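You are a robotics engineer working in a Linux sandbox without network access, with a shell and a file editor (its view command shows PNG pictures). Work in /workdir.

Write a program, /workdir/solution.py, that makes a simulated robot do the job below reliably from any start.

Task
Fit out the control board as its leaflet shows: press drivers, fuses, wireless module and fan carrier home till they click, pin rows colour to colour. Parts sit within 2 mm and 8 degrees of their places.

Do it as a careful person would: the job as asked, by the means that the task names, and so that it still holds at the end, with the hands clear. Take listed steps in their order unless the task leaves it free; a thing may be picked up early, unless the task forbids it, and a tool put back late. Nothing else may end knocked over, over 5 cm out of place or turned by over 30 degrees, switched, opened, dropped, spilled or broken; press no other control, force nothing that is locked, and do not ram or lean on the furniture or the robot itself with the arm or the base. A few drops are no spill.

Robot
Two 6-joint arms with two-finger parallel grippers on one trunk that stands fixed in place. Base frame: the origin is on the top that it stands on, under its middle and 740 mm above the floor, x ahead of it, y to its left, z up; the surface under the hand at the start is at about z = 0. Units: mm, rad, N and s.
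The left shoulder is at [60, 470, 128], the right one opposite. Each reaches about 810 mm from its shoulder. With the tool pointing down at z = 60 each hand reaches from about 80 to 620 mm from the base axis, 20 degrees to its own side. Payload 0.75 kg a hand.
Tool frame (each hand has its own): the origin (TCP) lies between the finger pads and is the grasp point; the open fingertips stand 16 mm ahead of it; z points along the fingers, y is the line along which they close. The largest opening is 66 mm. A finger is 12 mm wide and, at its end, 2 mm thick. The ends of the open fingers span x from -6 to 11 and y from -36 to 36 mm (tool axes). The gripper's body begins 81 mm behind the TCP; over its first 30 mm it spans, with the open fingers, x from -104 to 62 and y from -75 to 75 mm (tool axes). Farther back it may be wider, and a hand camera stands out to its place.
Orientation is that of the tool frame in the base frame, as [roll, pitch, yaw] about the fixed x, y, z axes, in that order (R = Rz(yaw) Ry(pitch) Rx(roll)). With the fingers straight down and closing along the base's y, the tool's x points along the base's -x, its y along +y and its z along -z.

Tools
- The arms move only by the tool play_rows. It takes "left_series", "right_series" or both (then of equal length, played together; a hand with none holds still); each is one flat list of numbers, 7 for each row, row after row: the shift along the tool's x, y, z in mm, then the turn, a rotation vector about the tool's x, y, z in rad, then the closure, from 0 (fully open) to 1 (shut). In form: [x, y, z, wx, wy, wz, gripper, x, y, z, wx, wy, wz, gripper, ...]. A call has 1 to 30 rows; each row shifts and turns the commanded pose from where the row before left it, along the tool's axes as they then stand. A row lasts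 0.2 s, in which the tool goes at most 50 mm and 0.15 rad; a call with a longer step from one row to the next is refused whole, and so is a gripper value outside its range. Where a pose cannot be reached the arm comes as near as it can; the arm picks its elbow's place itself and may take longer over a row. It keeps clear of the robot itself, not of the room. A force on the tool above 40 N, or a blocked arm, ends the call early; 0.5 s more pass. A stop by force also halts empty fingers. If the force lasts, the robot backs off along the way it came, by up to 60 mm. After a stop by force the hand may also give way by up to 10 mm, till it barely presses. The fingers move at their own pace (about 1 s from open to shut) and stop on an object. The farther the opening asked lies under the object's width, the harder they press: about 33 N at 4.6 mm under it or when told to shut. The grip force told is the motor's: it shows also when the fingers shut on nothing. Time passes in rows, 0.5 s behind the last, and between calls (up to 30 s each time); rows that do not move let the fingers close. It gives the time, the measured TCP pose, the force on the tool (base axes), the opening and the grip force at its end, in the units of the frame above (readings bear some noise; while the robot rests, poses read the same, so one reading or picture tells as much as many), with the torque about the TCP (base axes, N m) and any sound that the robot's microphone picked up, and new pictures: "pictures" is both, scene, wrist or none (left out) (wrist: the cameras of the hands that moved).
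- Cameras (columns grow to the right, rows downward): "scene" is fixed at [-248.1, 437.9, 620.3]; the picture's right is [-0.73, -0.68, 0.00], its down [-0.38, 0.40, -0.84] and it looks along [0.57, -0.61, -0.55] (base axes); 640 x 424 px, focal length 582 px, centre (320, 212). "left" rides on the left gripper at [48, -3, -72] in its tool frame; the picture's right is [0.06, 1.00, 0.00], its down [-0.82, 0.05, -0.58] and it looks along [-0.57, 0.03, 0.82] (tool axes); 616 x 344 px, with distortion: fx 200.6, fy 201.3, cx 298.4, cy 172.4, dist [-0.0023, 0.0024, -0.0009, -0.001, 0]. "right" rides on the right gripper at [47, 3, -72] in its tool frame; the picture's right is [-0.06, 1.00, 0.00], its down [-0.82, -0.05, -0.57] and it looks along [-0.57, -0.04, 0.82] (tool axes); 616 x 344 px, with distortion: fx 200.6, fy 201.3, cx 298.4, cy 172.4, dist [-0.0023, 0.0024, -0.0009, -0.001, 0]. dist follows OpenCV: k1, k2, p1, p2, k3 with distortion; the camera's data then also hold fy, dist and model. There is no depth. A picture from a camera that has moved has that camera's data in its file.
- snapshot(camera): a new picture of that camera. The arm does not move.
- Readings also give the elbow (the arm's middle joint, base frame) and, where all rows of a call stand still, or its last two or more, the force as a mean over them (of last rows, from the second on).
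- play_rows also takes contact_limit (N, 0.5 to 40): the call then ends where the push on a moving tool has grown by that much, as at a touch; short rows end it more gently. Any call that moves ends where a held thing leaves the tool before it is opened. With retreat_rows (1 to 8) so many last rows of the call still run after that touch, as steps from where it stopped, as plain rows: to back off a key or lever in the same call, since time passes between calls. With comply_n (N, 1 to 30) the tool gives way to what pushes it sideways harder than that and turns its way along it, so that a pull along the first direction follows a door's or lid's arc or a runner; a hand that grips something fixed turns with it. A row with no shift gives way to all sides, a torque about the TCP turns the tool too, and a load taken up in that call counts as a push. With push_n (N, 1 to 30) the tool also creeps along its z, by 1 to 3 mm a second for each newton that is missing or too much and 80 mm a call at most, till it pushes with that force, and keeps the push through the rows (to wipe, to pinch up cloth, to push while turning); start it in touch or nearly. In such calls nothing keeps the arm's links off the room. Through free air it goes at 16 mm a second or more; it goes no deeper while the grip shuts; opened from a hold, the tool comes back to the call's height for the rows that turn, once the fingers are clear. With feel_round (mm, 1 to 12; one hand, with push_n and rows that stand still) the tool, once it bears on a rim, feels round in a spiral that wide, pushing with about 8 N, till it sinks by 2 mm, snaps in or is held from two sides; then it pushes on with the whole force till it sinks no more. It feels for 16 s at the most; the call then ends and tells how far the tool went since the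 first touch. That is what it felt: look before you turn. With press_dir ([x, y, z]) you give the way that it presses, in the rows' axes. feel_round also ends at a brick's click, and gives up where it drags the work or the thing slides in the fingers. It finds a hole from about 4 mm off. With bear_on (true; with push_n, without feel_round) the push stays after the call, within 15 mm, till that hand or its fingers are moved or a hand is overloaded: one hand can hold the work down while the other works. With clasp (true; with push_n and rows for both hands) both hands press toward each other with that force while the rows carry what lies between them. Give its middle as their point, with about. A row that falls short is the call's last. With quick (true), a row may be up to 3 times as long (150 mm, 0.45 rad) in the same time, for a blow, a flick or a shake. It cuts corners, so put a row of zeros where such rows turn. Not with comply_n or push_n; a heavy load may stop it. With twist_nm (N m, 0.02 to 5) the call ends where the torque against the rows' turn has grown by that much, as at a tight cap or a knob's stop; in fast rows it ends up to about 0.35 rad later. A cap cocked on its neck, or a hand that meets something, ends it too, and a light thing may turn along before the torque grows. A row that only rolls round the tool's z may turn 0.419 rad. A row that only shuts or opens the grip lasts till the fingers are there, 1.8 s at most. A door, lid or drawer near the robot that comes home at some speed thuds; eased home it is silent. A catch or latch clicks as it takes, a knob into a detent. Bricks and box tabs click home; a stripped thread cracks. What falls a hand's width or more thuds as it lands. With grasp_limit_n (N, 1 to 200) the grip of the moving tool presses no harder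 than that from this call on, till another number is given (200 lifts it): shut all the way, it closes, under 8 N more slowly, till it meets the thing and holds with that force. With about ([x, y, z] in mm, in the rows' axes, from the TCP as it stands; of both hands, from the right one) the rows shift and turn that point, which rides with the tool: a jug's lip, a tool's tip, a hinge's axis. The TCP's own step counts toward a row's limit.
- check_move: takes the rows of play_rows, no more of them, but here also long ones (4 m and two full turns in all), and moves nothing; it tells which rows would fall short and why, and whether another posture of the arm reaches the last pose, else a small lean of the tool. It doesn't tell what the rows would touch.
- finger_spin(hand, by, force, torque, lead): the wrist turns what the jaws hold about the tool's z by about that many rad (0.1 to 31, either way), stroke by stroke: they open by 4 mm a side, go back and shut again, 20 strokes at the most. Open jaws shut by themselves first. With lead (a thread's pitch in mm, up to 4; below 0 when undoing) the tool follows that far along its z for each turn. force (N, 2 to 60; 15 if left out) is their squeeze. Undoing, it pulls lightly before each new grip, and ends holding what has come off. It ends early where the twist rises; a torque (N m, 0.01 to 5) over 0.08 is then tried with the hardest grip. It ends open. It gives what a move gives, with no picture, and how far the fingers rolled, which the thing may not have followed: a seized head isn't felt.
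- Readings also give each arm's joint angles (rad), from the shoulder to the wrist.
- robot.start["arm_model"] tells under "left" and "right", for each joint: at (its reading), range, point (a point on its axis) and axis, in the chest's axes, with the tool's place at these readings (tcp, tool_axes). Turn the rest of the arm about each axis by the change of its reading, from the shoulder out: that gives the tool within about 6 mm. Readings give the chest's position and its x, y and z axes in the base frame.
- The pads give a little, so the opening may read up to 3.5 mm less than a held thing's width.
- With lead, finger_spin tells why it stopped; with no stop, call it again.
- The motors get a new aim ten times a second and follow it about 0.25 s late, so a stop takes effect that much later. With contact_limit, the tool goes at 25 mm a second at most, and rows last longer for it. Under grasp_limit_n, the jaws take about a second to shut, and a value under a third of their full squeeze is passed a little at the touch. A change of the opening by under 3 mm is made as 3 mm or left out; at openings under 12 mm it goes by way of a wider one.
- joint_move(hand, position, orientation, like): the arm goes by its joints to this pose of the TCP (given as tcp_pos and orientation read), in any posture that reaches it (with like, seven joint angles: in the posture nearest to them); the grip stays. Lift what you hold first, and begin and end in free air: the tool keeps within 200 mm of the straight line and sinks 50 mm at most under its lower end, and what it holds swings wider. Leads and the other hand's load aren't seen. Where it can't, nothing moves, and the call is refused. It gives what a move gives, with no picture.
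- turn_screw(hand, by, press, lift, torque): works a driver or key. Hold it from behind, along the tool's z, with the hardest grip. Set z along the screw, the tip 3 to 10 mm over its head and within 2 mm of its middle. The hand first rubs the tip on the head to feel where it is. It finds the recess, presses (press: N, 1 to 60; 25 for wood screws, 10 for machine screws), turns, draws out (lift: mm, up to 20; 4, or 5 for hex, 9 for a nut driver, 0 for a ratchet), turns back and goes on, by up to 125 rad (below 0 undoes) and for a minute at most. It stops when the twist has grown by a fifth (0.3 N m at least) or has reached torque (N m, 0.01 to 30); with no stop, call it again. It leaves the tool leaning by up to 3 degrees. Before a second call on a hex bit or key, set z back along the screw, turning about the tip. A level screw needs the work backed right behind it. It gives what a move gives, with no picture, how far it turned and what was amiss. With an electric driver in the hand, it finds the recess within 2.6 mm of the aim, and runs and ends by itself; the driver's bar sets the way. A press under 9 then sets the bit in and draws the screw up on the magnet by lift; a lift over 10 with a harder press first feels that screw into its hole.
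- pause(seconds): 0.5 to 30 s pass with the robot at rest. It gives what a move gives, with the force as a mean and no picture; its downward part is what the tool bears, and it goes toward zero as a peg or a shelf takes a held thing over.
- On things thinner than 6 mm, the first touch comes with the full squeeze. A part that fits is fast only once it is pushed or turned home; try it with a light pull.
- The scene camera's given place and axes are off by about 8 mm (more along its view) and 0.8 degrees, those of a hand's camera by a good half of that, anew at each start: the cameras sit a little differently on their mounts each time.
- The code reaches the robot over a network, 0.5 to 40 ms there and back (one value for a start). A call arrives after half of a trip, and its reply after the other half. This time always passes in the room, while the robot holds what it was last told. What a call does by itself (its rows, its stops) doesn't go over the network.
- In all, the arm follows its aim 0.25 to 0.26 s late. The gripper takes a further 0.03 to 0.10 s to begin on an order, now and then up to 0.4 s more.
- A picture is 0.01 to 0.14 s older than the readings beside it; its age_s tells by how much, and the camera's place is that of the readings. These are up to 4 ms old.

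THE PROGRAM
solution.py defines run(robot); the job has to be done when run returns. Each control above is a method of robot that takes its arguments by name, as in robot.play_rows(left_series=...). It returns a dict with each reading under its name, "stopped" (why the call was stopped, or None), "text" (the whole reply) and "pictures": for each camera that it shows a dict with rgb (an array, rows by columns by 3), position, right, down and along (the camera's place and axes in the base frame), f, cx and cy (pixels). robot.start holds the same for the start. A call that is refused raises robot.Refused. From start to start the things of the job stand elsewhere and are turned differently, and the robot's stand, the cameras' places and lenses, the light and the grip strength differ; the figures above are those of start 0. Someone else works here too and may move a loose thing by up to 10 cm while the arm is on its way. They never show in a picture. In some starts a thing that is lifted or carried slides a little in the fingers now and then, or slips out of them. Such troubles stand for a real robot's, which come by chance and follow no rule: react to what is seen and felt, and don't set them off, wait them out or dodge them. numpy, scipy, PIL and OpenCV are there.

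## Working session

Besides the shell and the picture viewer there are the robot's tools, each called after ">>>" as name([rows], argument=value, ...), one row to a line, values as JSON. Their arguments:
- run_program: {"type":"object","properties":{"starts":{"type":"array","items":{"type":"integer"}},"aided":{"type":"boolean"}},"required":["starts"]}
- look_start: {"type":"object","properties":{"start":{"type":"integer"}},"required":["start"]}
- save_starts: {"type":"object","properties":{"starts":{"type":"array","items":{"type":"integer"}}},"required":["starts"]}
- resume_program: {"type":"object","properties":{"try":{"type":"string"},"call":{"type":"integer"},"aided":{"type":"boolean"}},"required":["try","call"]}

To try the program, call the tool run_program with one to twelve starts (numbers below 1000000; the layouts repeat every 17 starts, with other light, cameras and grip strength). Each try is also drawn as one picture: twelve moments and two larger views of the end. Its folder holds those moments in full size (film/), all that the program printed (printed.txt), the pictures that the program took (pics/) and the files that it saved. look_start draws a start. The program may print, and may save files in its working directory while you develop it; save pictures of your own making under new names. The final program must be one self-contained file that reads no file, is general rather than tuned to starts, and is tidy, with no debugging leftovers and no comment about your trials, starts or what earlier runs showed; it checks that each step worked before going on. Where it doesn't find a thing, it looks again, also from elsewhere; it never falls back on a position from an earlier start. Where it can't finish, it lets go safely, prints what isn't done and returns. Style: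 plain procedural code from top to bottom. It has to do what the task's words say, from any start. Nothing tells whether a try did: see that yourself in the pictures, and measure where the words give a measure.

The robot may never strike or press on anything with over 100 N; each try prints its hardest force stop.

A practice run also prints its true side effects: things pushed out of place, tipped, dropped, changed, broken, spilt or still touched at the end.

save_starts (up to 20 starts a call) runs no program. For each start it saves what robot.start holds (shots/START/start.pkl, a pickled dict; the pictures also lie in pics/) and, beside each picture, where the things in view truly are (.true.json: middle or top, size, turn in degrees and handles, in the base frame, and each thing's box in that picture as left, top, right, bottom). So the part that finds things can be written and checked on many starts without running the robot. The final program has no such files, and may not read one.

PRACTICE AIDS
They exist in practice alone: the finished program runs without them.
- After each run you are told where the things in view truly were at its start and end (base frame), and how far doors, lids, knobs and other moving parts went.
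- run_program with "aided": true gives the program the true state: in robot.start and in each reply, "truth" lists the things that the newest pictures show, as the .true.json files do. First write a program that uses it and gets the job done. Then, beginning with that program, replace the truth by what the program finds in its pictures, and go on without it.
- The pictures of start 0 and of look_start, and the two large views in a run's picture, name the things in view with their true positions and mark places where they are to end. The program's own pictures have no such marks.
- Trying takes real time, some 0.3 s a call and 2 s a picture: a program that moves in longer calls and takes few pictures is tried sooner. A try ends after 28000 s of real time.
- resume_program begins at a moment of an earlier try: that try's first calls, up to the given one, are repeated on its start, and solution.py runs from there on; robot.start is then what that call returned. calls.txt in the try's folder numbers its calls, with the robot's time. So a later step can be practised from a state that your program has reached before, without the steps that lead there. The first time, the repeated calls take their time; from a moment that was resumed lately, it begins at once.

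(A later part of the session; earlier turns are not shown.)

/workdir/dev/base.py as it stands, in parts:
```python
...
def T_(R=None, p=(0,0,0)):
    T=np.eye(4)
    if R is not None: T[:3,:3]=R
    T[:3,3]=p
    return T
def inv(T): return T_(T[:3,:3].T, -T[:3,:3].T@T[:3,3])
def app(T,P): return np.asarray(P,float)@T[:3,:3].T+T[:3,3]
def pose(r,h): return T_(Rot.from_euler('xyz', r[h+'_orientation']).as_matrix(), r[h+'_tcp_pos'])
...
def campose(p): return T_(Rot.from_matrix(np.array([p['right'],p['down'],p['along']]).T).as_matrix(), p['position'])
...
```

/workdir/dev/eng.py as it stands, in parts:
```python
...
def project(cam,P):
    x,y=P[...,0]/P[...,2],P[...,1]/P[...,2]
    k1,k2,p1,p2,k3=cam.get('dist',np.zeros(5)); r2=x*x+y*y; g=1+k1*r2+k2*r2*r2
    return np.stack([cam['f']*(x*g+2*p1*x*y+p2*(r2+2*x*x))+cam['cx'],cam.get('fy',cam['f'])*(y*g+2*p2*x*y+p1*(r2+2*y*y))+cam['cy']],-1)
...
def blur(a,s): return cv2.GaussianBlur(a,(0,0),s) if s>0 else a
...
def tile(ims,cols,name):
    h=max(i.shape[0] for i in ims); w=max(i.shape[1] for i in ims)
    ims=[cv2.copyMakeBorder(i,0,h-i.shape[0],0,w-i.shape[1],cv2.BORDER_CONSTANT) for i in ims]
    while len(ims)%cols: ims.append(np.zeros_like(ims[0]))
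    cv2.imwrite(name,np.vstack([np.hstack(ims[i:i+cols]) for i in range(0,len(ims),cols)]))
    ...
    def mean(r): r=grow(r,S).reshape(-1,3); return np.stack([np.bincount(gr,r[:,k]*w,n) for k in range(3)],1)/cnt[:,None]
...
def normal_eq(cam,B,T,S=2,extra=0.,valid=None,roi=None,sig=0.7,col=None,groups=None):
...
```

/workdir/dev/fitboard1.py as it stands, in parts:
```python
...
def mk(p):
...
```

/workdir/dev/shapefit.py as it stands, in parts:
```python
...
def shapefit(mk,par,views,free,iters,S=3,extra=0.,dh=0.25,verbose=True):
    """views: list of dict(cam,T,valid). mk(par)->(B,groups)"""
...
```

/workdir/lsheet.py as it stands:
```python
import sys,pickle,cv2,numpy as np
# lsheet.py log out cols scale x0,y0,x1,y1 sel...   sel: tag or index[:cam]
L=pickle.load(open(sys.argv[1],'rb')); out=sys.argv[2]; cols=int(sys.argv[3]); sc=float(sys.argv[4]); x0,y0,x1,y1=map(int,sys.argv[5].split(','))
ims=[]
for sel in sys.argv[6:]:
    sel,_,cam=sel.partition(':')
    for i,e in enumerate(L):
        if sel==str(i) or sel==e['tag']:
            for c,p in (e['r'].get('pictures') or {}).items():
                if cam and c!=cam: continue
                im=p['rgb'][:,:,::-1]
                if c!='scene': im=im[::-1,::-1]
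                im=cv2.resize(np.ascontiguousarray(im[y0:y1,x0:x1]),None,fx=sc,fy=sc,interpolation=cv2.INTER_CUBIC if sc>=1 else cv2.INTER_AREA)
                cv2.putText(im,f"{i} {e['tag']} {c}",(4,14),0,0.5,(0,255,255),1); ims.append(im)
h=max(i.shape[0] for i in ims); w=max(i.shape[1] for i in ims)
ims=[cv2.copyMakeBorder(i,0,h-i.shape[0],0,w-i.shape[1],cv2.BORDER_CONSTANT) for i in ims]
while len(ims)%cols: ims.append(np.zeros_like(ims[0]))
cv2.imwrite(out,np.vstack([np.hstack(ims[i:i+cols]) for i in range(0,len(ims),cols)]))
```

```bash
cd /workdir; cut -c1-330 runs/006_start0/printed.txt | head -40;  python3 lsheet.py runs/006_start0/log.pkl v/a.png 4 1.1 100,0,520,344 cross:right near:right
```

```text
16 cross right [ 230.   -106.28  278.14] err [-0.3   1.98 -2.24] dq [ 5.33  8.54 -3.52 -5.56 -2.21  0.87] None [5.7, 7.2, 3.7] 66.0
17 cross right [230.   -52.61 251.3 ] err [-1.9  -4.89  0.3 ] dq [ -3.9  -16.7   16.38   5.52   2.72 -14.19] None [-4.3, -9.4, -1.8] 66.0
20 cross right [ 230.   -106.28  278.14] err [-0.7   1.18 -2.44] dq [  1.33   7.54  -3.52 -10.56   6.79   2.87] None [7.8, 8.3, 3.4] 66.0
21 cross right [230.   -52.61 251.3 ] err [-3.   -4.29  1.9 ] dq [  1.1  -19.7    9.38 -24.48   3.72  20.81] None [-4.2, -8.6, -1.8] 66.0
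24 cross right [ 230.   -106.28  278.14] err [ 0.    0.68 -2.24] dq [ 1.33  5.54 -2.52 -6.56  1.79 -2.13] None [6.3, 7.1, 3.3] 66.0
25 cross right [230.   -52.61 251.3 ] err [-2.2  -4.09 -0.2 ] dq [ -0.9  -14.7   15.38  -1.48   0.72  -9.19] None [-4.6, -9.8, -2.4] 66.0
28 cross right [ 230.   -106.28  278.14] err [-0.6   1.38 -2.24] dq [ 3.33  7.54 -3.52 -8.56  3.79  2.87] None [6.7, 7.7, 3.0] 66.0
29 cross right [230.   -52.61 251.3 ] err [-1.8  -4.79  0.4 ] dq [ -3.9  -14.7   11.38 -10.48   9.72   4.81] None [-4.7, -9.4, -2.0] 66.0
cam-cam every row is in reach
33 near right [230.   -24.75 224.75] err [-0.9  -4.45  4.05] dq [ -2.87 -19.65  10.78  -4.66   2.68  -0.64] None [-0.8, -4.0, 1.7] 26.0
cam-back every row is in reach
38 near right [230.   -24.75 224.75] err [-0.6  -4.95  2.35] dq [ -4.87 -17.65  14.78   1.34   0.68 -11.64] None [-1.9, -6.3, 0.1] 26.0
side-cam every row is in reach
43 near right [230.   -24.75 224.75] err [-0.9  -4.65  1.65] dq [ -1.87 -15.65  12.78  -7.66   2.68  -0.64] None [-1.6, -6.1, -0.1] 26.0
side-side every row is in reach
48 near right [230.   -24.75 224.75] err [-0.3  -4.75  0.25] dq [ -2.87 -12.65  10.78 -12.66   5.68   8.15] None [-4.2, -9.8, -3.5] 26.0
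J 1 40:37 0:4 -10:-7 -15:-9 -20:-14 -25:-20 -30:-26 -20:-22 -10:-12 0:-2 5:2 10:7 15:12 20:17 0:4
J 2 40:23 0:18 -10:8 -15:2 -20:1 -25:-4 -30:-9 -20:-10 -10:-10 0:-10 5:-10 10:-1 15:2 20:10 0:9
J 3 40:35 0:10 -10:1 -15:-6 -20:-8 -25:-15 -30:-20 -20:-20 -10:-18 0:-14 5:-3 10:1 15:8 20:13 0:13
J 4 40:35 0:0 -10:-4 -15:-11 -20:-12 -25:-26 -30:-26 -20:-22 -10:-9 0:-5 5:-0 10:2 15:7 20:21 0:0
J 5 40:33 0:-0 -10:-4 -15:-8 -20:-15 -25:-21 -30:-26 -20:-20 -10:-11 0:-11 5:3 10:4 15:10 20:14 0:6
J 6 40:33 0:2 -10:-11 -15:-16 -20:-15 -25:-15 -30:-27 -20:-28 -10:-10 0:-8 5:-0 10:3 15:9 20:23 0:3
```

View /workdir/v/a.png

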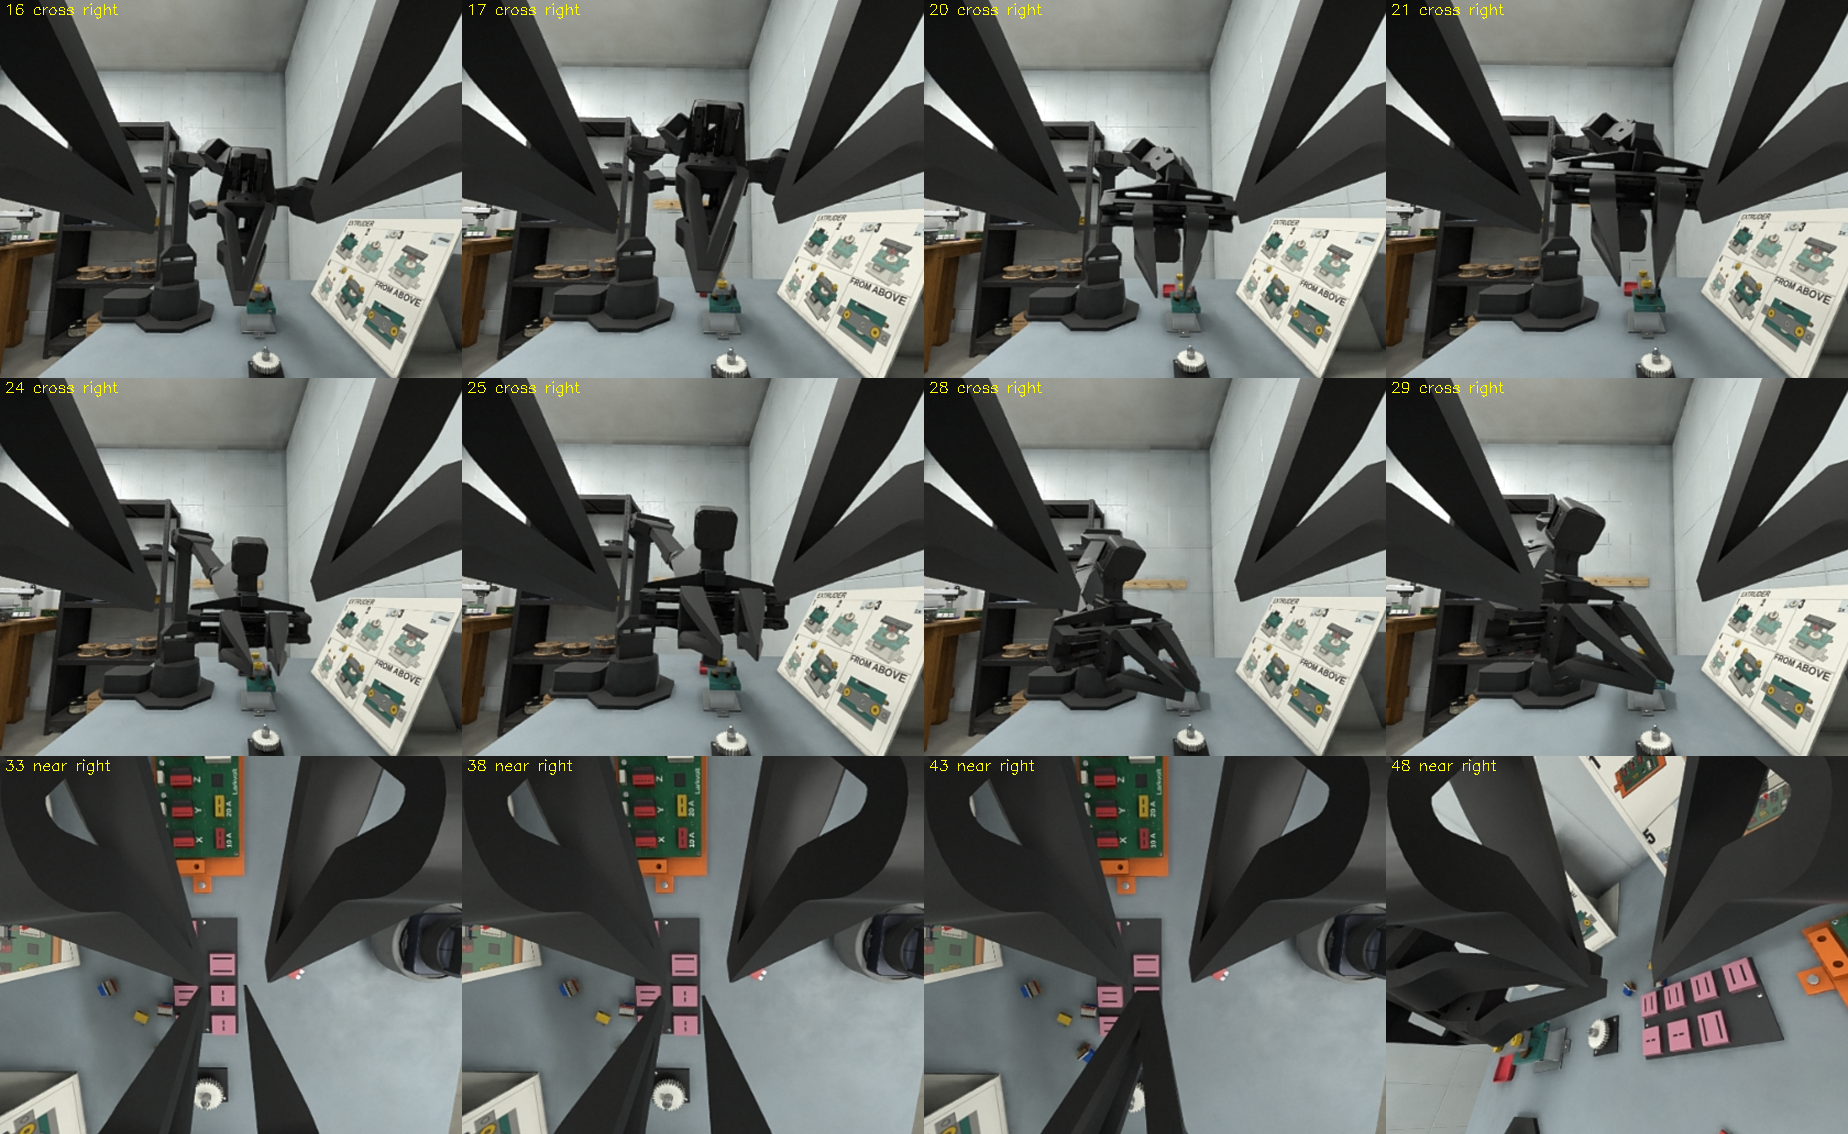

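```bash
cd /workdir/dev; cat > fing0.py <<'EOF'
from eng import *
L=pickle.load(open('/workdir/runs/006_start0/log.pkl','rb'))
ims=[]
for i,e in enumerate(L):
    if e['tag']=='own':
        for h,p in e['r']['pictures'].items():
            m=(blur(p['rgb'].max(2).astype(np.float32),0.5)<80).astype(np.uint8)
            cs,_=cv2.findContours(m,cv2.RETR_EXTERNAL,cv2.CHAIN_APPROX_NONE)
            print(i,h,e['r'][h+'_finger_gap'],[[tuple(int(a) for a in x) for x in cv2.approxPolyDP(c,1.5,True)[:,0] if 120<x[0]<480] for c in cs if cv2.contourArea(c)>5000])
            if i in (8,10,12): ims.append((255*(p['rgb'][:,:,::-1]/255.)**0.55).astype(np.uint8))
p=L[17]['r']['pictures']['right']; ims.append(cv2.resize((255*(p['rgb'][::-1,::-1,::-1][90:290,230:400]/255.)**0.55).astype(np.uint8),None,fx=2,fy=2))
p=L[21]['r']['pictures']['right']; ims[-1]=np.hstack([ims[-1],cv2.resize((255*(p['rgb'][::-1,::-1,::-1][90:290,240:410]/255.)**0.55).astype(np.uint8),None,fx=2,fy=2)])
tile(ims,2,'../v/a.png')
EOF
python3 fing0.py
```

```text
1 left 66.0 [[(389, 148), (382, 168), (450, 343), (397, 149)], [(128, 237), (128, 240), (147, 343), (223, 161), (219, 139), (213, 139)]]
2 left 46.0 [[(364, 147), (359, 169), (386, 258), (383, 259), (383, 264), (367, 282), (369, 285), (368, 291), (371, 294), (369, 295), (364, 320), (361, 321), (365, 325), (362, 327), (360, 335), (362, 340), (359, 343), (441, 251), (442, 249), (370, 147)], [(190, 343), (248, 161), (245, 140)]]
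3 left 33.0 [[(348, 146), (344, 170), (370, 276), (367, 277), (360, 287), (360, 293), (356, 295), (356, 305), (358, 306), (356, 310), (358, 312), (353, 319), (350, 319), (352, 320), (349, 324), (351, 332), (350, 336), (346, 337), (349, 340), (345, 343), (479, 343), (468, 321), (457, 305), (458, 303), (479, 327), (360, 149)], [(216, 343), (263, 165), (262, 141), (255, 142)]]
4 left 20.0 [[(331, 146), (328, 168), (349, 277), (339, 284), (337, 289), (334, 288), (335, 291), (326, 297), (325, 301), (323, 298), (317, 300), (314, 297), (305, 303), (295, 302), (286, 297), (290, 291), (286, 290), (287, 284), (281, 283), (279, 285), (280, 288), (276, 292), (275, 300), (280, 302), (276, 303), (280, 312), (279, 310), (283, 309), (288, 301), (294, 303), (295, 307), (298, 303), (301, 305), (300, 309), (296, 309), (297, 311), (293, 314), (292, 319), (285, 314), (291, 311), (291, 309), (283, 311), (283, 315), (286, 317), (283, 320), (280, 316), (275, 318), (278, 320), (275, 325), (281, 331), (281, 337), (284, 332), (286, 334), (284, 339), (293, 343), (333, 144)], [(243, 343), (279, 167), (279, 142), (274, 142), (140, 203)]]
5 left 10.0 [[(319, 144), (316, 167), (327, 238), (323, 254), (326, 265), (323, 269), (325, 270), (325, 279), (316, 290), (312, 290), (312, 293), (306, 297), (302, 292), (298, 298), (301, 300), (299, 304), (295, 302), (299, 305), (291, 325), (294, 324), (294, 318), (297, 318), (296, 322), (298, 323), (293, 331), (294, 335), (299, 337), (295, 340), (299, 339), (300, 343), (342, 154)], [(264, 342), (292, 163), (291, 142)]]
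6 left 0.0 [[(288, 343), (291, 323), (294, 328), (298, 325), (299, 329), (303, 329), (307, 333), (309, 338), (312, 339), (309, 343), (468, 240), (307, 143), (304, 143), (198, 210), (169, 231), (152, 240)]]
8 right 66.0 [[(228, 141), (217, 143), (252, 343), (214, 302), (206, 285), (242, 312), (273, 340), (280, 343), (264, 324), (259, 321), (252, 310), (246, 306), (247, 300), (250, 297), (248, 293), (252, 294), (251, 291), (255, 289), (256, 284), (259, 286), (259, 280), (264, 280), (273, 269), (276, 270), (281, 266), (278, 266), (276, 269), (274, 266), (275, 261), (266, 262), (257, 255), (257, 252), (249, 248), (247, 241), (243, 240), (244, 236), (240, 229), (241, 227), (243, 228), (241, 219), (239, 220), (237, 215), (231, 212), (226, 195), (223, 194), (233, 161)], [(376, 133), (374, 154), (457, 343), (440, 198), (392, 134)]]
9 right 46.0 [[(249, 139), (247, 343), (230, 323), (217, 312), (217, 303), (220, 297), (265, 332), (246, 312), (234, 296), (234, 290), (231, 288), (235, 284), (235, 278), (238, 277), (239, 280), (241, 275), (239, 272), (240, 269), (242, 270), (241, 261), (246, 260), (239, 257), (236, 253), (236, 246), (233, 244), (236, 232), (242, 224), (240, 219), (241, 209), (254, 158)], [(354, 133), (352, 154), (419, 343)]]
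10 right 33.0 [[(264, 139), (248, 144), (128, 199), (249, 343), (234, 329), (235, 314), (238, 312), (271, 338), (250, 315), (250, 312), (247, 312), (239, 303), (241, 290), (244, 284), (249, 282), (250, 276), (255, 274), (254, 269), (259, 262), (250, 253), (250, 245), (267, 162)], [(339, 134), (338, 156), (395, 343), (449, 168)]]
11 right 20.0 [[(278, 138), (262, 144), (136, 207), (125, 207), (121, 210), (252, 343), (253, 332), (256, 327), (265, 333), (256, 324), (281, 159)], [(324, 135), (324, 156), (371, 343), (474, 265), (475, 261), (465, 187), (332, 136)]]
12 right 10.0 [[(289, 137), (156, 207), (126, 208), (124, 206), (270, 343), (280, 261), (288, 256), (289, 252), (297, 250), (295, 248), (297, 240), (308, 237), (313, 227), (308, 224), (310, 221), (302, 213), (292, 183), (290, 183), (291, 148)], [(313, 136), (314, 161), (353, 343), (436, 289), (433, 291), (429, 287), (424, 266), (426, 263), (468, 194), (447, 191), (315, 135)]]
13 right 0.0 [[(476, 296), (477, 292), (474, 290), (471, 293), (463, 290), (428, 291), (382, 288), (380, 286), (370, 287), (366, 279), (365, 268), (373, 265), (419, 261), (420, 259), (422, 261), (450, 254), (468, 254), (473, 257), (471, 193), (449, 193), (429, 196), (415, 192), (302, 136), (185, 206), (145, 207), (129, 212), (122, 218), (291, 343), (298, 251), (308, 234), (307, 225), (301, 221), (302, 184), (304, 183), (330, 343)]]
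```

View /workdir/v/a.png

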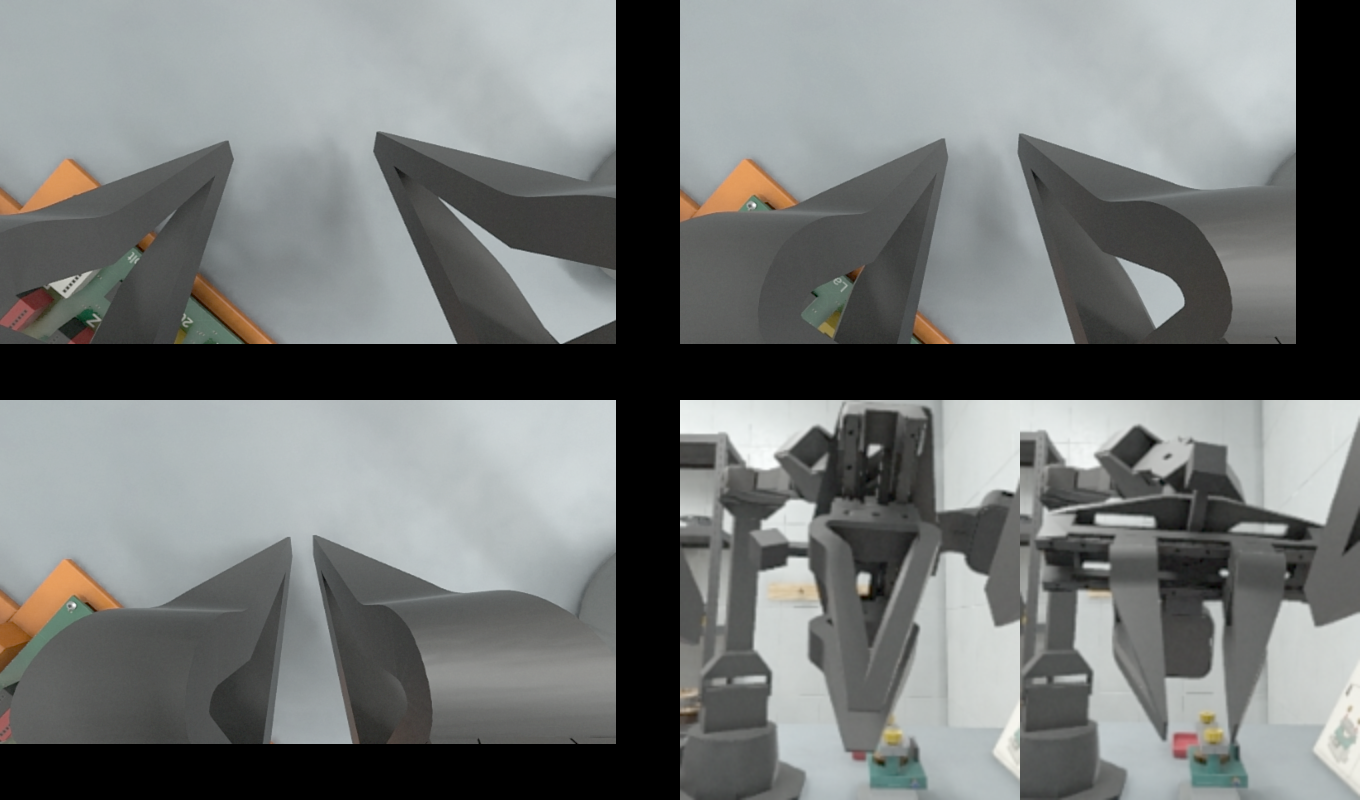

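```bash
cd /workdir/dev; cat > fing1.py <<'EOF'
from eng import *
from scipy.optimize import least_squares
from scipy.ndimage import map_coordinates
L=pickle.load(open('/workdir/runs/006_start0/log.pkl','rb'))
D=[]
for e in L:
    if e['tag']=='own':
        for h,p in e['r']['pictures'].items():
            if e['r'][h+'_finger_gap']>5: D.append((0 if h=='left' else 1,p,inv(pose(e['r'],h))@campose(p),e['r'][h+'_finger_gap']))
for s in range(1,17):
    d=pickle.load(open(f'/workdir/shots/{s}/start.pkl','rb'))
    for k,h in enumerate(('left','right')): D.append((2*s+k,d['pictures'][h],inv(pose(d,h))@campose(d['pictures'][h]),66.))
# xa xb  y0  farslope  nearslope thick outslope  innertilt
x=np.r_[8.5,-2.5,0.45,-0.27,0.25,1.0,0.25,np.zeros(34*3)]
def edges(x,gap,s):
    xa,xb,y0,sf,sn,t,so=x[:7]; y=gap/2+y0
    E=np.array([[[xa-1.5,y,16],[xb+1.5,y,16]],[[xb+sf*2,y,14],[xb+sf*45,y,-29]],[[xa+sn*2,y+t+so*2,14],[xa+sn*32,y+t+so*32,-16]]])
    E[...,1]*=s; return E
def pts(x,d):
    k,p,C,gap=d; C=T_(None,x[7+3*k:10+3*k])@C; out=[]
    for s in (1,-1):
        for j,(a,b) in enumerate(edges(x,gap,s)):
            P=a+(b-a)*np.linspace(0,1,(6,16,16)[j])[:,None]; uv=project(p,app(inv(C),P)); t=uv[-1]-uv[0]; t/=np.linalg.norm(t)
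            n=np.array([t[1],-t[0]])*s*(-1,-1,1)[j]; out.append(np.c_[uv,np.tile(n,(len(uv),1))])
    return np.vstack(out)
for rng in (16,12,8,4,3,2):
    meas=[]
    for d in D:
        g=np.log(d[1]['rgb'].mean(2)+60.) if rng>3 else d[1]['rgb'].mean(2); q=pts(x,d); o=np.arange(-rng,rng+.01,.1)
        P=q[:,None,:2]+o[None,:,None]*q[:,None,2:]
        f=lambda P: map_coordinates(g,[P[...,1],P[...,0]],order=3 if rng<4 else 1,mode='nearest')
        lo=f(P-0.8*q[:,None,2:]); gr=(f(P+0.8*q[:,None,2:])-lo)
        if rng>3: gr=gr*(np.exp(f(P-2.5*q[:,None,2:]))<130)
        k=gr.argmax(1); meas.append(P[np.arange(len(k)),k])
    def res(x):
        r=[((pts(x,d)[:,:2]-m)*pts(x,d)[:,2:]).sum(1) for d,m in zip(D,meas)]
        return np.r_[np.concatenate(r),x[7:]/3*0.3]
    from scipy.sparse import lil_matrix
    sp=lil_matrix((76*len(D)+102,109)); sp[:,:7]=1
    for i,d in enumerate(D): sp[76*i:76*i+76,7+3*d[0]:10+3*d[0]]=1
    for i in range(102): sp[76*len(D)+i,7+i]=1
    r=least_squares(res,x,loss='soft_l1' if rng>4 else 'cauchy',f_scale=0.4,jac_sparsity=sp,max_nfev=25); x=r.x
    print(rng,np.round(x[:7],3).tolist(),np.median(np.abs(r.fun)).round(3))
print(x[7:].reshape(-1,6)); t=x[7:].reshape(-1,2,3); print(t.mean(0),t.std(0))
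EOF
time python3 fing1.py
```

```text
16 [9.623, -1.933, 1.405, -0.176, 0.193, -2.819, 0.469] 0.361
12 [9.439, -1.872, 1.45, -0.17, 0.202, -2.328, 0.453] 0.349
8 [9.41, -1.942, 1.477, -0.17, 0.204, -2.25, 0.446] 0.332
4 [9.434, -1.939, 1.491, -0.171, 0.204, -2.242, 0.442] 0.324
3 [9.445, -1.943, 1.477, -0.174, 0.205, -2.239, 0.443] 0.32
2 [9.477, -1.952, 1.446, -0.172, 0.204, -2.23, 0.444] 0.302
[[ -2.53  -2.57  13.62   0.59  -1.96   0.3 ]
 [ -0.59   3.87  -0.14  -2.04  -3.97   5.21]
 [ -8.38  -2.37   3.71  -1.    -1.36  -1.81]
 [  3.81   1.2   -4.57  -3.29   0.44   1.67]
 [ -2.28   0.19  -2.92  -1.87  -2.62  -5.92]
 [  3.35   0.08 -13.86  -1.69   0.11  -3.9 ]
 [  2.41  -0.61  -2.09  -0.89   3.48  -1.91]
 [ -2.24   3.86  -6.69   1.15  -4.28  -6.06]
 [ -0.58  -0.17  -6.43  -1.8    1.81  -5.  ]
 [ -1.92  -2.59  -2.82  -2.07   2.78  -3.93]
 [  3.2    0.29  -3.83   6.43   1.44  -8.66]
 [ -1.24   0.73  -3.97   0.18   2.03  -0.48]
 [  0.63   0.99  -2.18   3.14  -0.49  -6.78]
 [ -2.96   0.06  18.13   3.77   4.17  -7.54]
 [  1.73   4.13  -2.83   1.96  -2.03  -0.36]
 [  4.25   0.67  -8.13   2.07  -0.12  -5.78]
 [  2.41   0.46  -2.87  -5.17   0.47   2.27]]
[[-0.05  0.48 -1.64]
 [-0.03 -0.01 -2.86]] [[3.17 1.97 7.36]
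 [2.79 2.4  3.77]]
real	1m1.594s
user	1m0.091s
sys	0m0.510s
```

```bash
cd /workdir/dev; python3 - <<'EOF'
s=open('fing1.py').read()
s=s.replace("for rng in (16,12,8,4,3,2):","""x[:7]=[8.5,-2.5,0.45,-0.17,0.2,0.8,0.33]
def coarse(d,x):
    k,p,C,gap=d; g=blur(np.log(p['rgb'].mean(2).astype(np.float32)+20),1.0)
    x=x.copy(); x[7:]=0; q=pts(x,d); P=np.vstack([a+(b-a)*np.linspace(0,1,(6,16,16)[j])[:,None] for s in (1,-1) for j,(a,b) in enumerate(edges(x,gap,s))])
    G=np.stack(np.meshgrid(np.arange(-10,10.1,.7),np.arange(-10,10.1,.7),np.arange(-14,14.1,1.)),-1).reshape(-1,3)
    uv=project(p,app(inv(C),P[None]-G[:,None])).astype(np.float32); n=q[:,2:].astype(np.float32)
    f=lambda u: cv2.remap(g,u[...,0].copy(),u[...,1].copy(),cv2.INTER_LINEAR,borderMode=cv2.BORDER_REPLICATE)
    w=np.tile(np.r_[[3.]*6,[1.]*32],2)
    return G[(np.clip(f(uv+2*n)-f(uv-2*n),-1,0.8)@w).argmax()]
for d in D:
    if d[3]>60: x[7+3*d[0]:10+3*d[0]]=coarse(d,x)
for rng in (3,3,2,2):""")
s=s.replace("x[7:]/3*0.3]","x[7:]/3*0.3]").replace("loss='soft_l1' if rng>4 else 'cauchy',f_scale=0.4,jac_sparsity=sp,max_nfev=25","loss='cauchy',f_scale=0.5,max_nfev=12")
s=s.replace("        r=[((pts(x,d)[:,:2]-m)*pts(x,d)[:,2:]).sum(1) for d,m in zip(D,meas)]","        r=[((q[:,:2]-m)*q[:,2:]).sum(1) for q,m in zip([pts(x,d) for d in D],meas)]")
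s+="""
ims=[]
for d in (D[0],D[4],D[5],D[9],D[12],D[19]):
    im=cv2.resize((255*(d[1]['rgb'][110:280,150:450,::-1]/255.)**0.6).astype(np.uint8),None,fx=2,fy=2)
    for u in pts(x,d): cv2.circle(im,(int((u[0]-150)*2+1),int((u[1]-110)*2+1)),1,(0,0,255),-1)
    ims.append(im)
tile(ims,3,'../v/a.png')
"""
open('fing1.py','w').write(s)
EOF
time python3 fing1.py
```

```text
3 [8.187, -2.308, 0.413, -0.173, 0.208, 0.186, 0.411] 0.29
3 [10.27, -0.264, 0.328, -0.172, 0.195, -0.171, 0.455] 0.274
2 [10.214, -0.39, 0.417, -0.172, 0.196, -0.347, 0.453] 0.275
2 [10.166, -0.5, 0.485, -0.172, 0.196, -0.471, 0.454] 0.283
[[ -2.5   -2.51  16.01   0.64  -1.97   2.65]
 [ -0.51   3.84   2.06  -1.94  -3.92   7.41]
 [ -8.3   -2.31   6.08  -0.95  -1.43   0.43]
 [  3.79   1.22  -2.13  -3.18   0.38   3.84]
 [ -2.2    0.32  -0.81  -1.82  -2.62  -3.66]
 [  3.31   0.14 -11.25  -1.61   0.03  -1.46]
 [  2.42  -0.5    0.37  -0.76   3.3    0.49]
 [ -2.17   3.8   -4.29   1.15  -4.26  -3.6 ]
 [ -0.45  -0.1   -3.29  -1.49   1.67  -1.47]
 [ -1.85  -2.4   -0.61  -1.96   2.6   -1.18]
 [  3.19   0.37  -1.29   6.24   1.25  -5.48]
 [ -1.18   0.78  -1.66   0.2    1.93   1.94]
 [  0.67   1.02   0.24   3.11  -0.57  -4.12]
 [ -7.8   -0.32  -5.59   3.72   4.04  -4.89]
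 [  1.77   4.08  -0.41   1.97  -2.04   2.13]
 [  4.24   0.74  -5.69   2.09  -0.22  -3.41]
 [  2.44   0.52  -0.46  -4.94   0.33   4.02]]
[[-0.3   0.51 -0.75]
 [ 0.03 -0.09 -0.37]] [[3.58 1.93 5.52]
 [2.7  2.34 3.55]]
real	1m32.848s
user	1m39.338s
sys	0m1.338s
```

View /workdir/v/a.png

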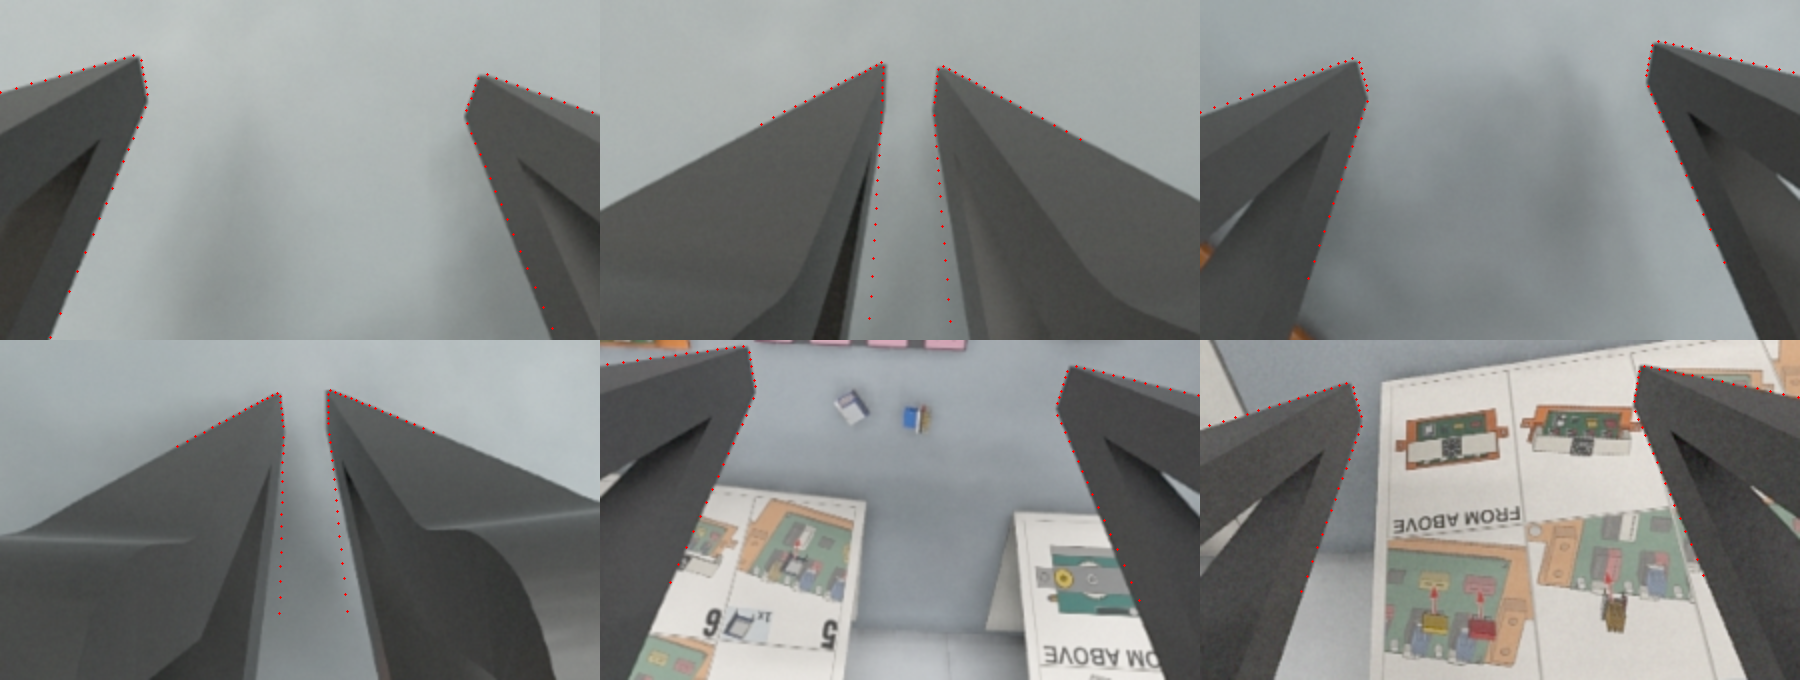

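```bash
cd /workdir/dev; python3 - <<'EOF'
s=open('fing1.py').read()
s=s.replace("x=np.r_[8.5,-2.5,0.45,-0.27,0.25,1.0,0.25,np.zeros(34*3)]","x=np.r_[8.5,-2.5,0.45,-0.27,0.25,1.0,0.25,np.zeros(34*3),0.06]")
s=s.replace("[[xb+sf*2,y,14],[xb+sf*45,y,-29]]","[[xb+sf*2,y+x[-1]*2,14],[xb+sf*45,y+x[-1]*45,-29]]")
s=s.replace("x[:7]=[8.5,-2.5,0.45,-0.17,0.2,0.8,0.33]","x[:7]=[9,-2,0.45,-0.3,0.2,0.5,0.42]").replace("x[7:]=0;","x[7:-1]=0;").replace("x[7:]/3*0.3","x[7:-1]/3*0.3").replace("x[7:].reshape","x[7:-1].reshape").replace("np.round(x[:7],3).tolist()","np.round(x[:7],3).tolist(),x[-1]").replace("(3,3,2,2)","(5,3,2,2)")
open('fing1.py','w').write(s)
EOF
time python3 fing1.py
```

```text
5 [8.931, -1.446, 0.237, -0.347, 0.197, 0.471, 0.452] 0.09447582975961019 0.349
3 [10.363, 0.293, -0.071, -0.362, 0.194, 1.365, 0.456] 0.10114947604053777 0.223
2 [10.377, 0.275, -0.057, -0.361, 0.195, 1.238, 0.454] 0.10056328242299761 0.217
2 [10.37, 0.274, -0.057, -0.361, 0.196, 1.253, 0.453] 0.10070517941600438 0.205
[[-2.34 -2.67 17.35  0.64 -1.9   4.43]
 [-0.5   3.85  3.58 -2.03 -3.95  8.94]
 [-8.32 -2.35  7.49 -1.01 -1.36  2.11]
 [ 3.87  1.19 -0.76 -3.19  0.43  5.44]
 [-2.26  0.17  0.9  -1.85 -2.62 -2.06]
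 [ 3.44  0.05 -9.93 -1.57  0.14  0.07]
 [ 2.52 -0.59  1.77 -0.85  3.64  2.3 ]
 [-2.15  3.85 -2.75  1.2  -4.29 -2.15]
 [-0.7  -0.19 -3.69 -1.58  1.89  0.28]
 [-1.81 -2.63  0.75 -1.92  2.81  0.02]
 [ 3.29  0.29  0.09  6.62  1.5  -4.64]
 [-1.18  0.69 -0.11  0.21  2.08  3.64]
 [ 0.73  1.    1.67  3.22 -0.46 -2.85]
 [-7.73 -0.46 -2.46  3.79  4.16 -3.48]
 [ 1.78  4.08  1.14  2.02 -2.03  3.58]
 [ 4.31  0.75 -4.27  2.17 -0.07 -2.14]
 [ 2.52  0.44  0.99 -5.23  0.58  6.5 ]]
[[-0.27  0.44  0.69]
 [ 0.04  0.03  1.18]] [[3.6  1.98 5.51]
 [2.82 2.42 3.75]]
real	1m10.169s
user	1m15.034s
sys	0m1.452s
```

```bash
cd /workdir/dev; cat > col0.py <<'EOF'
from eng import *
import json
rows=[]
for s in range(17):
    d=pickle.load(open(f'/workdir/shots/{s}/start.pkl','rb')); row=[]
    for h in ('left','right'):
        p=d['pictures'][h]; im=p['rgb'].astype(float); t=json.load(open(f'/workdir/shots/{s}/pics/000_{h}.true.json'))
        reg=im[:130].reshape(-1,3); mx=reg.max(1); mn=reg.min(1); k=(mx>70)&((mx-mn)<0.25*mx); tab=np.median(reg[k],0)
        o={}
        for th in t['things']:
            if 'box' in th and ('driver' in th['name'] or 'fuse' in th['name']):
                x0,y0,x1,y1=th['box']; c=(im[max(y0,0):y1+1,max(x0,0):x1+1]/tab).reshape(-1,3)
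                if len(c)<100: continue
                n=th['name'].split()[0]; sc={'blue':c[:,2]-c[:,0],'red':c[:,0]-c[:,1]}.get(n,c[:,1]-c[:,2])
                if np.sort(sc)[-20]>0.25: o[n]=np.round(c[np.argsort(sc)[-20:]].mean(0),2).tolist()
        print(s,h[0],tab.astype(int),'fing',np.median(im[230:260,470:500].reshape(-1,3),0).astype(int),o)
EOF
python3 col0.py
```

```text
0 l [128 137 135] fing [33 33 30] {'blue': [0.25, 0.49, 0.92], 'gold': [1.23, 0.84, 0.15], 'yellow': [1.77, 1.36, 0.3]}
0 r [121 132 134] fing [39 40 38] {'blue': [0.08, 0.22, 0.46], 'gold': [1.79, 1.25, 0.25], 'yellow': [1.79, 1.36, 0.26]}
1 l [132 139 148] fing [37 37 37] {'blue': [0.24, 0.47, 0.88], 'gold': [1.35, 0.95, 0.19], 'red': [1.55, 0.41, 0.42], 'yellow': [1.6, 1.25, 0.34]}
1 r [136 145 150] fing [43 43 42] {'blue': [0.28, 0.57, 1.07], 'gold': [1.72, 1.21, 0.27], 'red': [1.63, 0.42, 0.42], 'yellow': [1.71, 1.31, 0.35]}
2 l [120 127 133] fing [25 25 25] {'blue': [0.28, 0.56, 1.06]}
2 r [149 158 166] fing [39 39 40] {'blue': [0.29, 0.59, 1.1], 'gold': [1.23, 0.85, 0.18], 'red': [1.44, 0.39, 0.4]}
3 l [115 120 124] fing [30 29 28] {'blue': [0.4, 0.81, 1.5], 'yellow': [1.59, 1.23, 0.33]}
3 r [122 129 134] fing [23 23 23] {'blue': [0.27, 0.57, 1.08], 'yellow': [1.47, 1.15, 0.51]}
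4 l [138 139 133] fing [63 85 72] {'gold': [1.07, 0.74, 0.13], 'red': [1.49, 0.35, 0.34], 'yellow': [1.67, 1.31, 0.22]}
4 r [143 146 141] fing [30 28 26] {'blue': [0.2, 0.41, 0.77], 'gold': [1.28, 0.89, 0.17], 'red': [1.55, 0.41, 0.4], 'yellow': [1.74, 1.38, 0.32]}
5 l [142 151 157] fing [236 236 229] {'blue': [0.26, 0.56, 1.05], 'gold': [1.78, 1.31, 0.3], 'red': [1.59, 0.36, 0.37]}
5 r [121 128 133] fing [132 115 105] {'blue': [0.62, 1.14, 1.82], 'gold': [1.25, 0.85, 0.16], 'red': [1.59, 0.36, 0.36]}
6 l [125 133 139] fing [33 33 32] {'blue': [0.22, 0.47, 0.9], 'red': [1.96, 1.06, 1.04], 'yellow': [1.58, 1.19, 0.31]}
6 r [121 131 141] fing [105 113 120] {'blue': [0.25, 0.52, 0.98], 'gold': [1.31, 0.9, 0.18], 'yellow': [1.65, 1.24, 0.31]}
7 l [134 140 136] fing [242 234 213] {'blue': [0.64, 1.16, 1.85], 'gold': [1.12, 0.8, 0.22]}
7 r [138 145 141] fing [33 33 30] {'blue': [0.31, 0.63, 1.18], 'gold': [0.83, 0.62, 0.31]}
8 l [111 118 123] fing [105  99  87] {'blue': [0.64, 1.19, 1.94], 'gold': [1.46, 1.01, 0.19], 'yellow': [1.69, 1.28, 0.26]}
8 r [128 128 129] fing [93 94 95] {'blue': [0.59, 1.15, 1.97], 'gold': [1.47, 1.02, 0.2]}
9 l [143 153 152] fing [215 220 205] {'blue': [0.36, 0.56, 0.94], 'gold': [1.08, 0.75, 0.22]}
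9 r [141 147 145] fing [81 83 78] {'blue': [0.53, 0.62, 0.88], 'gold': [1.8, 1.42, 0.48]}
10 l [112 125 127] fing [28 29 28] {'blue': [0.24, 0.51, 0.97]}
10 r [114 124 126] fing [179 178 166] {'blue': [0.25, 0.45, 0.8], 'red': [1.73, 0.53, 0.52]}
11 l [112 120 125] fing [117 112  95] {'gold': [1.2, 0.82, 0.16], 'red': [1.64, 0.39, 0.4], 'yellow': [1.42, 1.1, 0.32]}
11 r [113 118 118] fing [34 34 32] {'gold': [1.16, 0.79, 0.15], 'red': [1.59, 0.4, 0.4]}
12 l [141 151 155] fing [44 43 39] {'blue': [0.39, 0.8, 1.41], 'yellow': [1.39, 1.09, 0.3]}
12 r [125 131 132] fing [72 73 70] {'blue': [0.39, 0.77, 1.39], 'gold': [1.45, 1.03, 0.19]}
13 l [106 117 119] fing [80 82 74] {'blue': [0.66, 1.22, 1.99], 'gold': [2.13, 1.76, 0.76], 'red': [1.45, 0.41, 0.4]}
13 r [122 130 128] fing [72 73 65] {'blue': [0.24, 0.43, 0.76]}
14 l [121 124 121] fing [33 32 30] {'yellow': [1.91, 1.49, 0.34]}
14 r [134 142 142] fing [144 143 131] {'blue': [0.31, 0.46, 0.79], 'gold': [1.0, 0.69, 0.13], 'yellow': [1.65, 1.27, 0.32]}
15 l [148 156 163] fing [90 95 90] {'blue': [0.52, 0.95, 1.53], 'gold': [1.19, 0.83, 0.18], 'red': [1.44, 0.39, 0.4]}
15 r [133 145 153] fing [63 67 67] {'blue': [0.75, 0.98, 1.39], 'gold': [1.2, 0.86, 0.28], 'red': [1.4, 0.38, 0.39], 'yellow': [1.8, 1.42, 0.3]}
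16 l [146 151 161] fing [46 44 44] {'blue': [0.27, 0.56, 1.04], 'gold': [1.33, 0.94, 0.2], 'red': [1.65, 0.38, 0.39], 'yellow': [1.74, 1.4, 0.29]}
16 r [134 146 159] fing [39 40 43] {'gold': [1.03, 0.71, 0.18], 'red': [1.59, 0.36, 0.37], 'yellow': [1.66, 1.3, 0.23]}
```

```bash
cd /workdir
cd dev; cat > rect.py <<'EOF'
from eng import *
L=pickle.load(open('/workdir/runs/005_start0/log.pkl','rb'))
p=L[61]['r']['pictures']['left']; C=campose(p)
X,Y=np.meshgrid(np.arange(281+70,281-70,-.25),np.arange(64+120,64-120,-.25),indexing='ij')
uv=project(p,app(inv(C),np.stack([X,Y,0*X+20],-1))).astype(np.float32)
a=cv2.remap(np.ascontiguousarray(p['rgb'][:,:,::-1]),uv[...,0],uv[...,1],cv2.INTER_CUBIC)
p=L[64]['r']['pictures']['left']
b=cv2.resize(np.ascontiguousarray(p['rgb'][::-1,::-1,::-1][100:287,190:430]),None,fx=3,fy=3,interpolation=cv2.INTER_CUBIC)
tile([a,b],2,'../v/a.png')
import fitboard1 as F
par,views=pickle.load(open('board3.pkl','rb')); B,G=F.mk(par)
for V in views[:2]:
    J,e,I=normal_eq(V['cam'],B,V['T'],2,0,F.valid,groups=G)
    for m,n in ((1,'orange'),(2,'green'),(10,'red'),(11,'dark'),(12,'conn'),(30,'white'),(32,'redholder'),(33,'yellowholder'),(3,'hole')):
        i=np.nonzero(B[:,6]==m)[0][0]; print(n,I['col'][G[3*i+3]]/[121,132,134],I['col'][G[3*i+1]]/[121,132,134])
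EOF
python3 rect.py
```

```text
orange [1.7  0.88 0.51] [0. 0. 0.]
green [0.48 0.68 0.52] [0. 0. 0.]
red [1.57 0.58 0.56] [0.77 0.18 0.13]
dark [0.53 0.48 0.47] [0.12 0.27 0.19]
conn [1.92 1.78 1.64] [0.76 0.75 0.65]
white [2.06 1.91 1.78] [0. 0. 0.]
redholder [1.37 0.66 0.65] [0.19 0.   0.  ]
yellowholder [1.61 1.28 0.63] [0.3 0.1 0. ]
hole [0.77 0.38 0.35] [0.7  0.44 0.46]
orange [1.67 0.83 0.42] [0. 0. 0.]
green [0.36 0.61 0.44] [1.08 0.89 0.65]
red [1.39 0.44 0.43] [0.76 0.25 0.21]
dark [0.41 0.36 0.35] [0.15 0.21 0.16]
conn [1.78 1.64 1.52] [0.76 0.71 0.63]
white [2.01 1.86 1.73] [1.16 1.08 0.97]
redholder [1.29 0.49 0.49] [0.72 0.35 0.29]
yellowholder [1.54 1.19 0.44] [0.76 0.61 0.2 ]
hole [0.63 0.33 0.3 ] [1.94 0.65 0.65]
```

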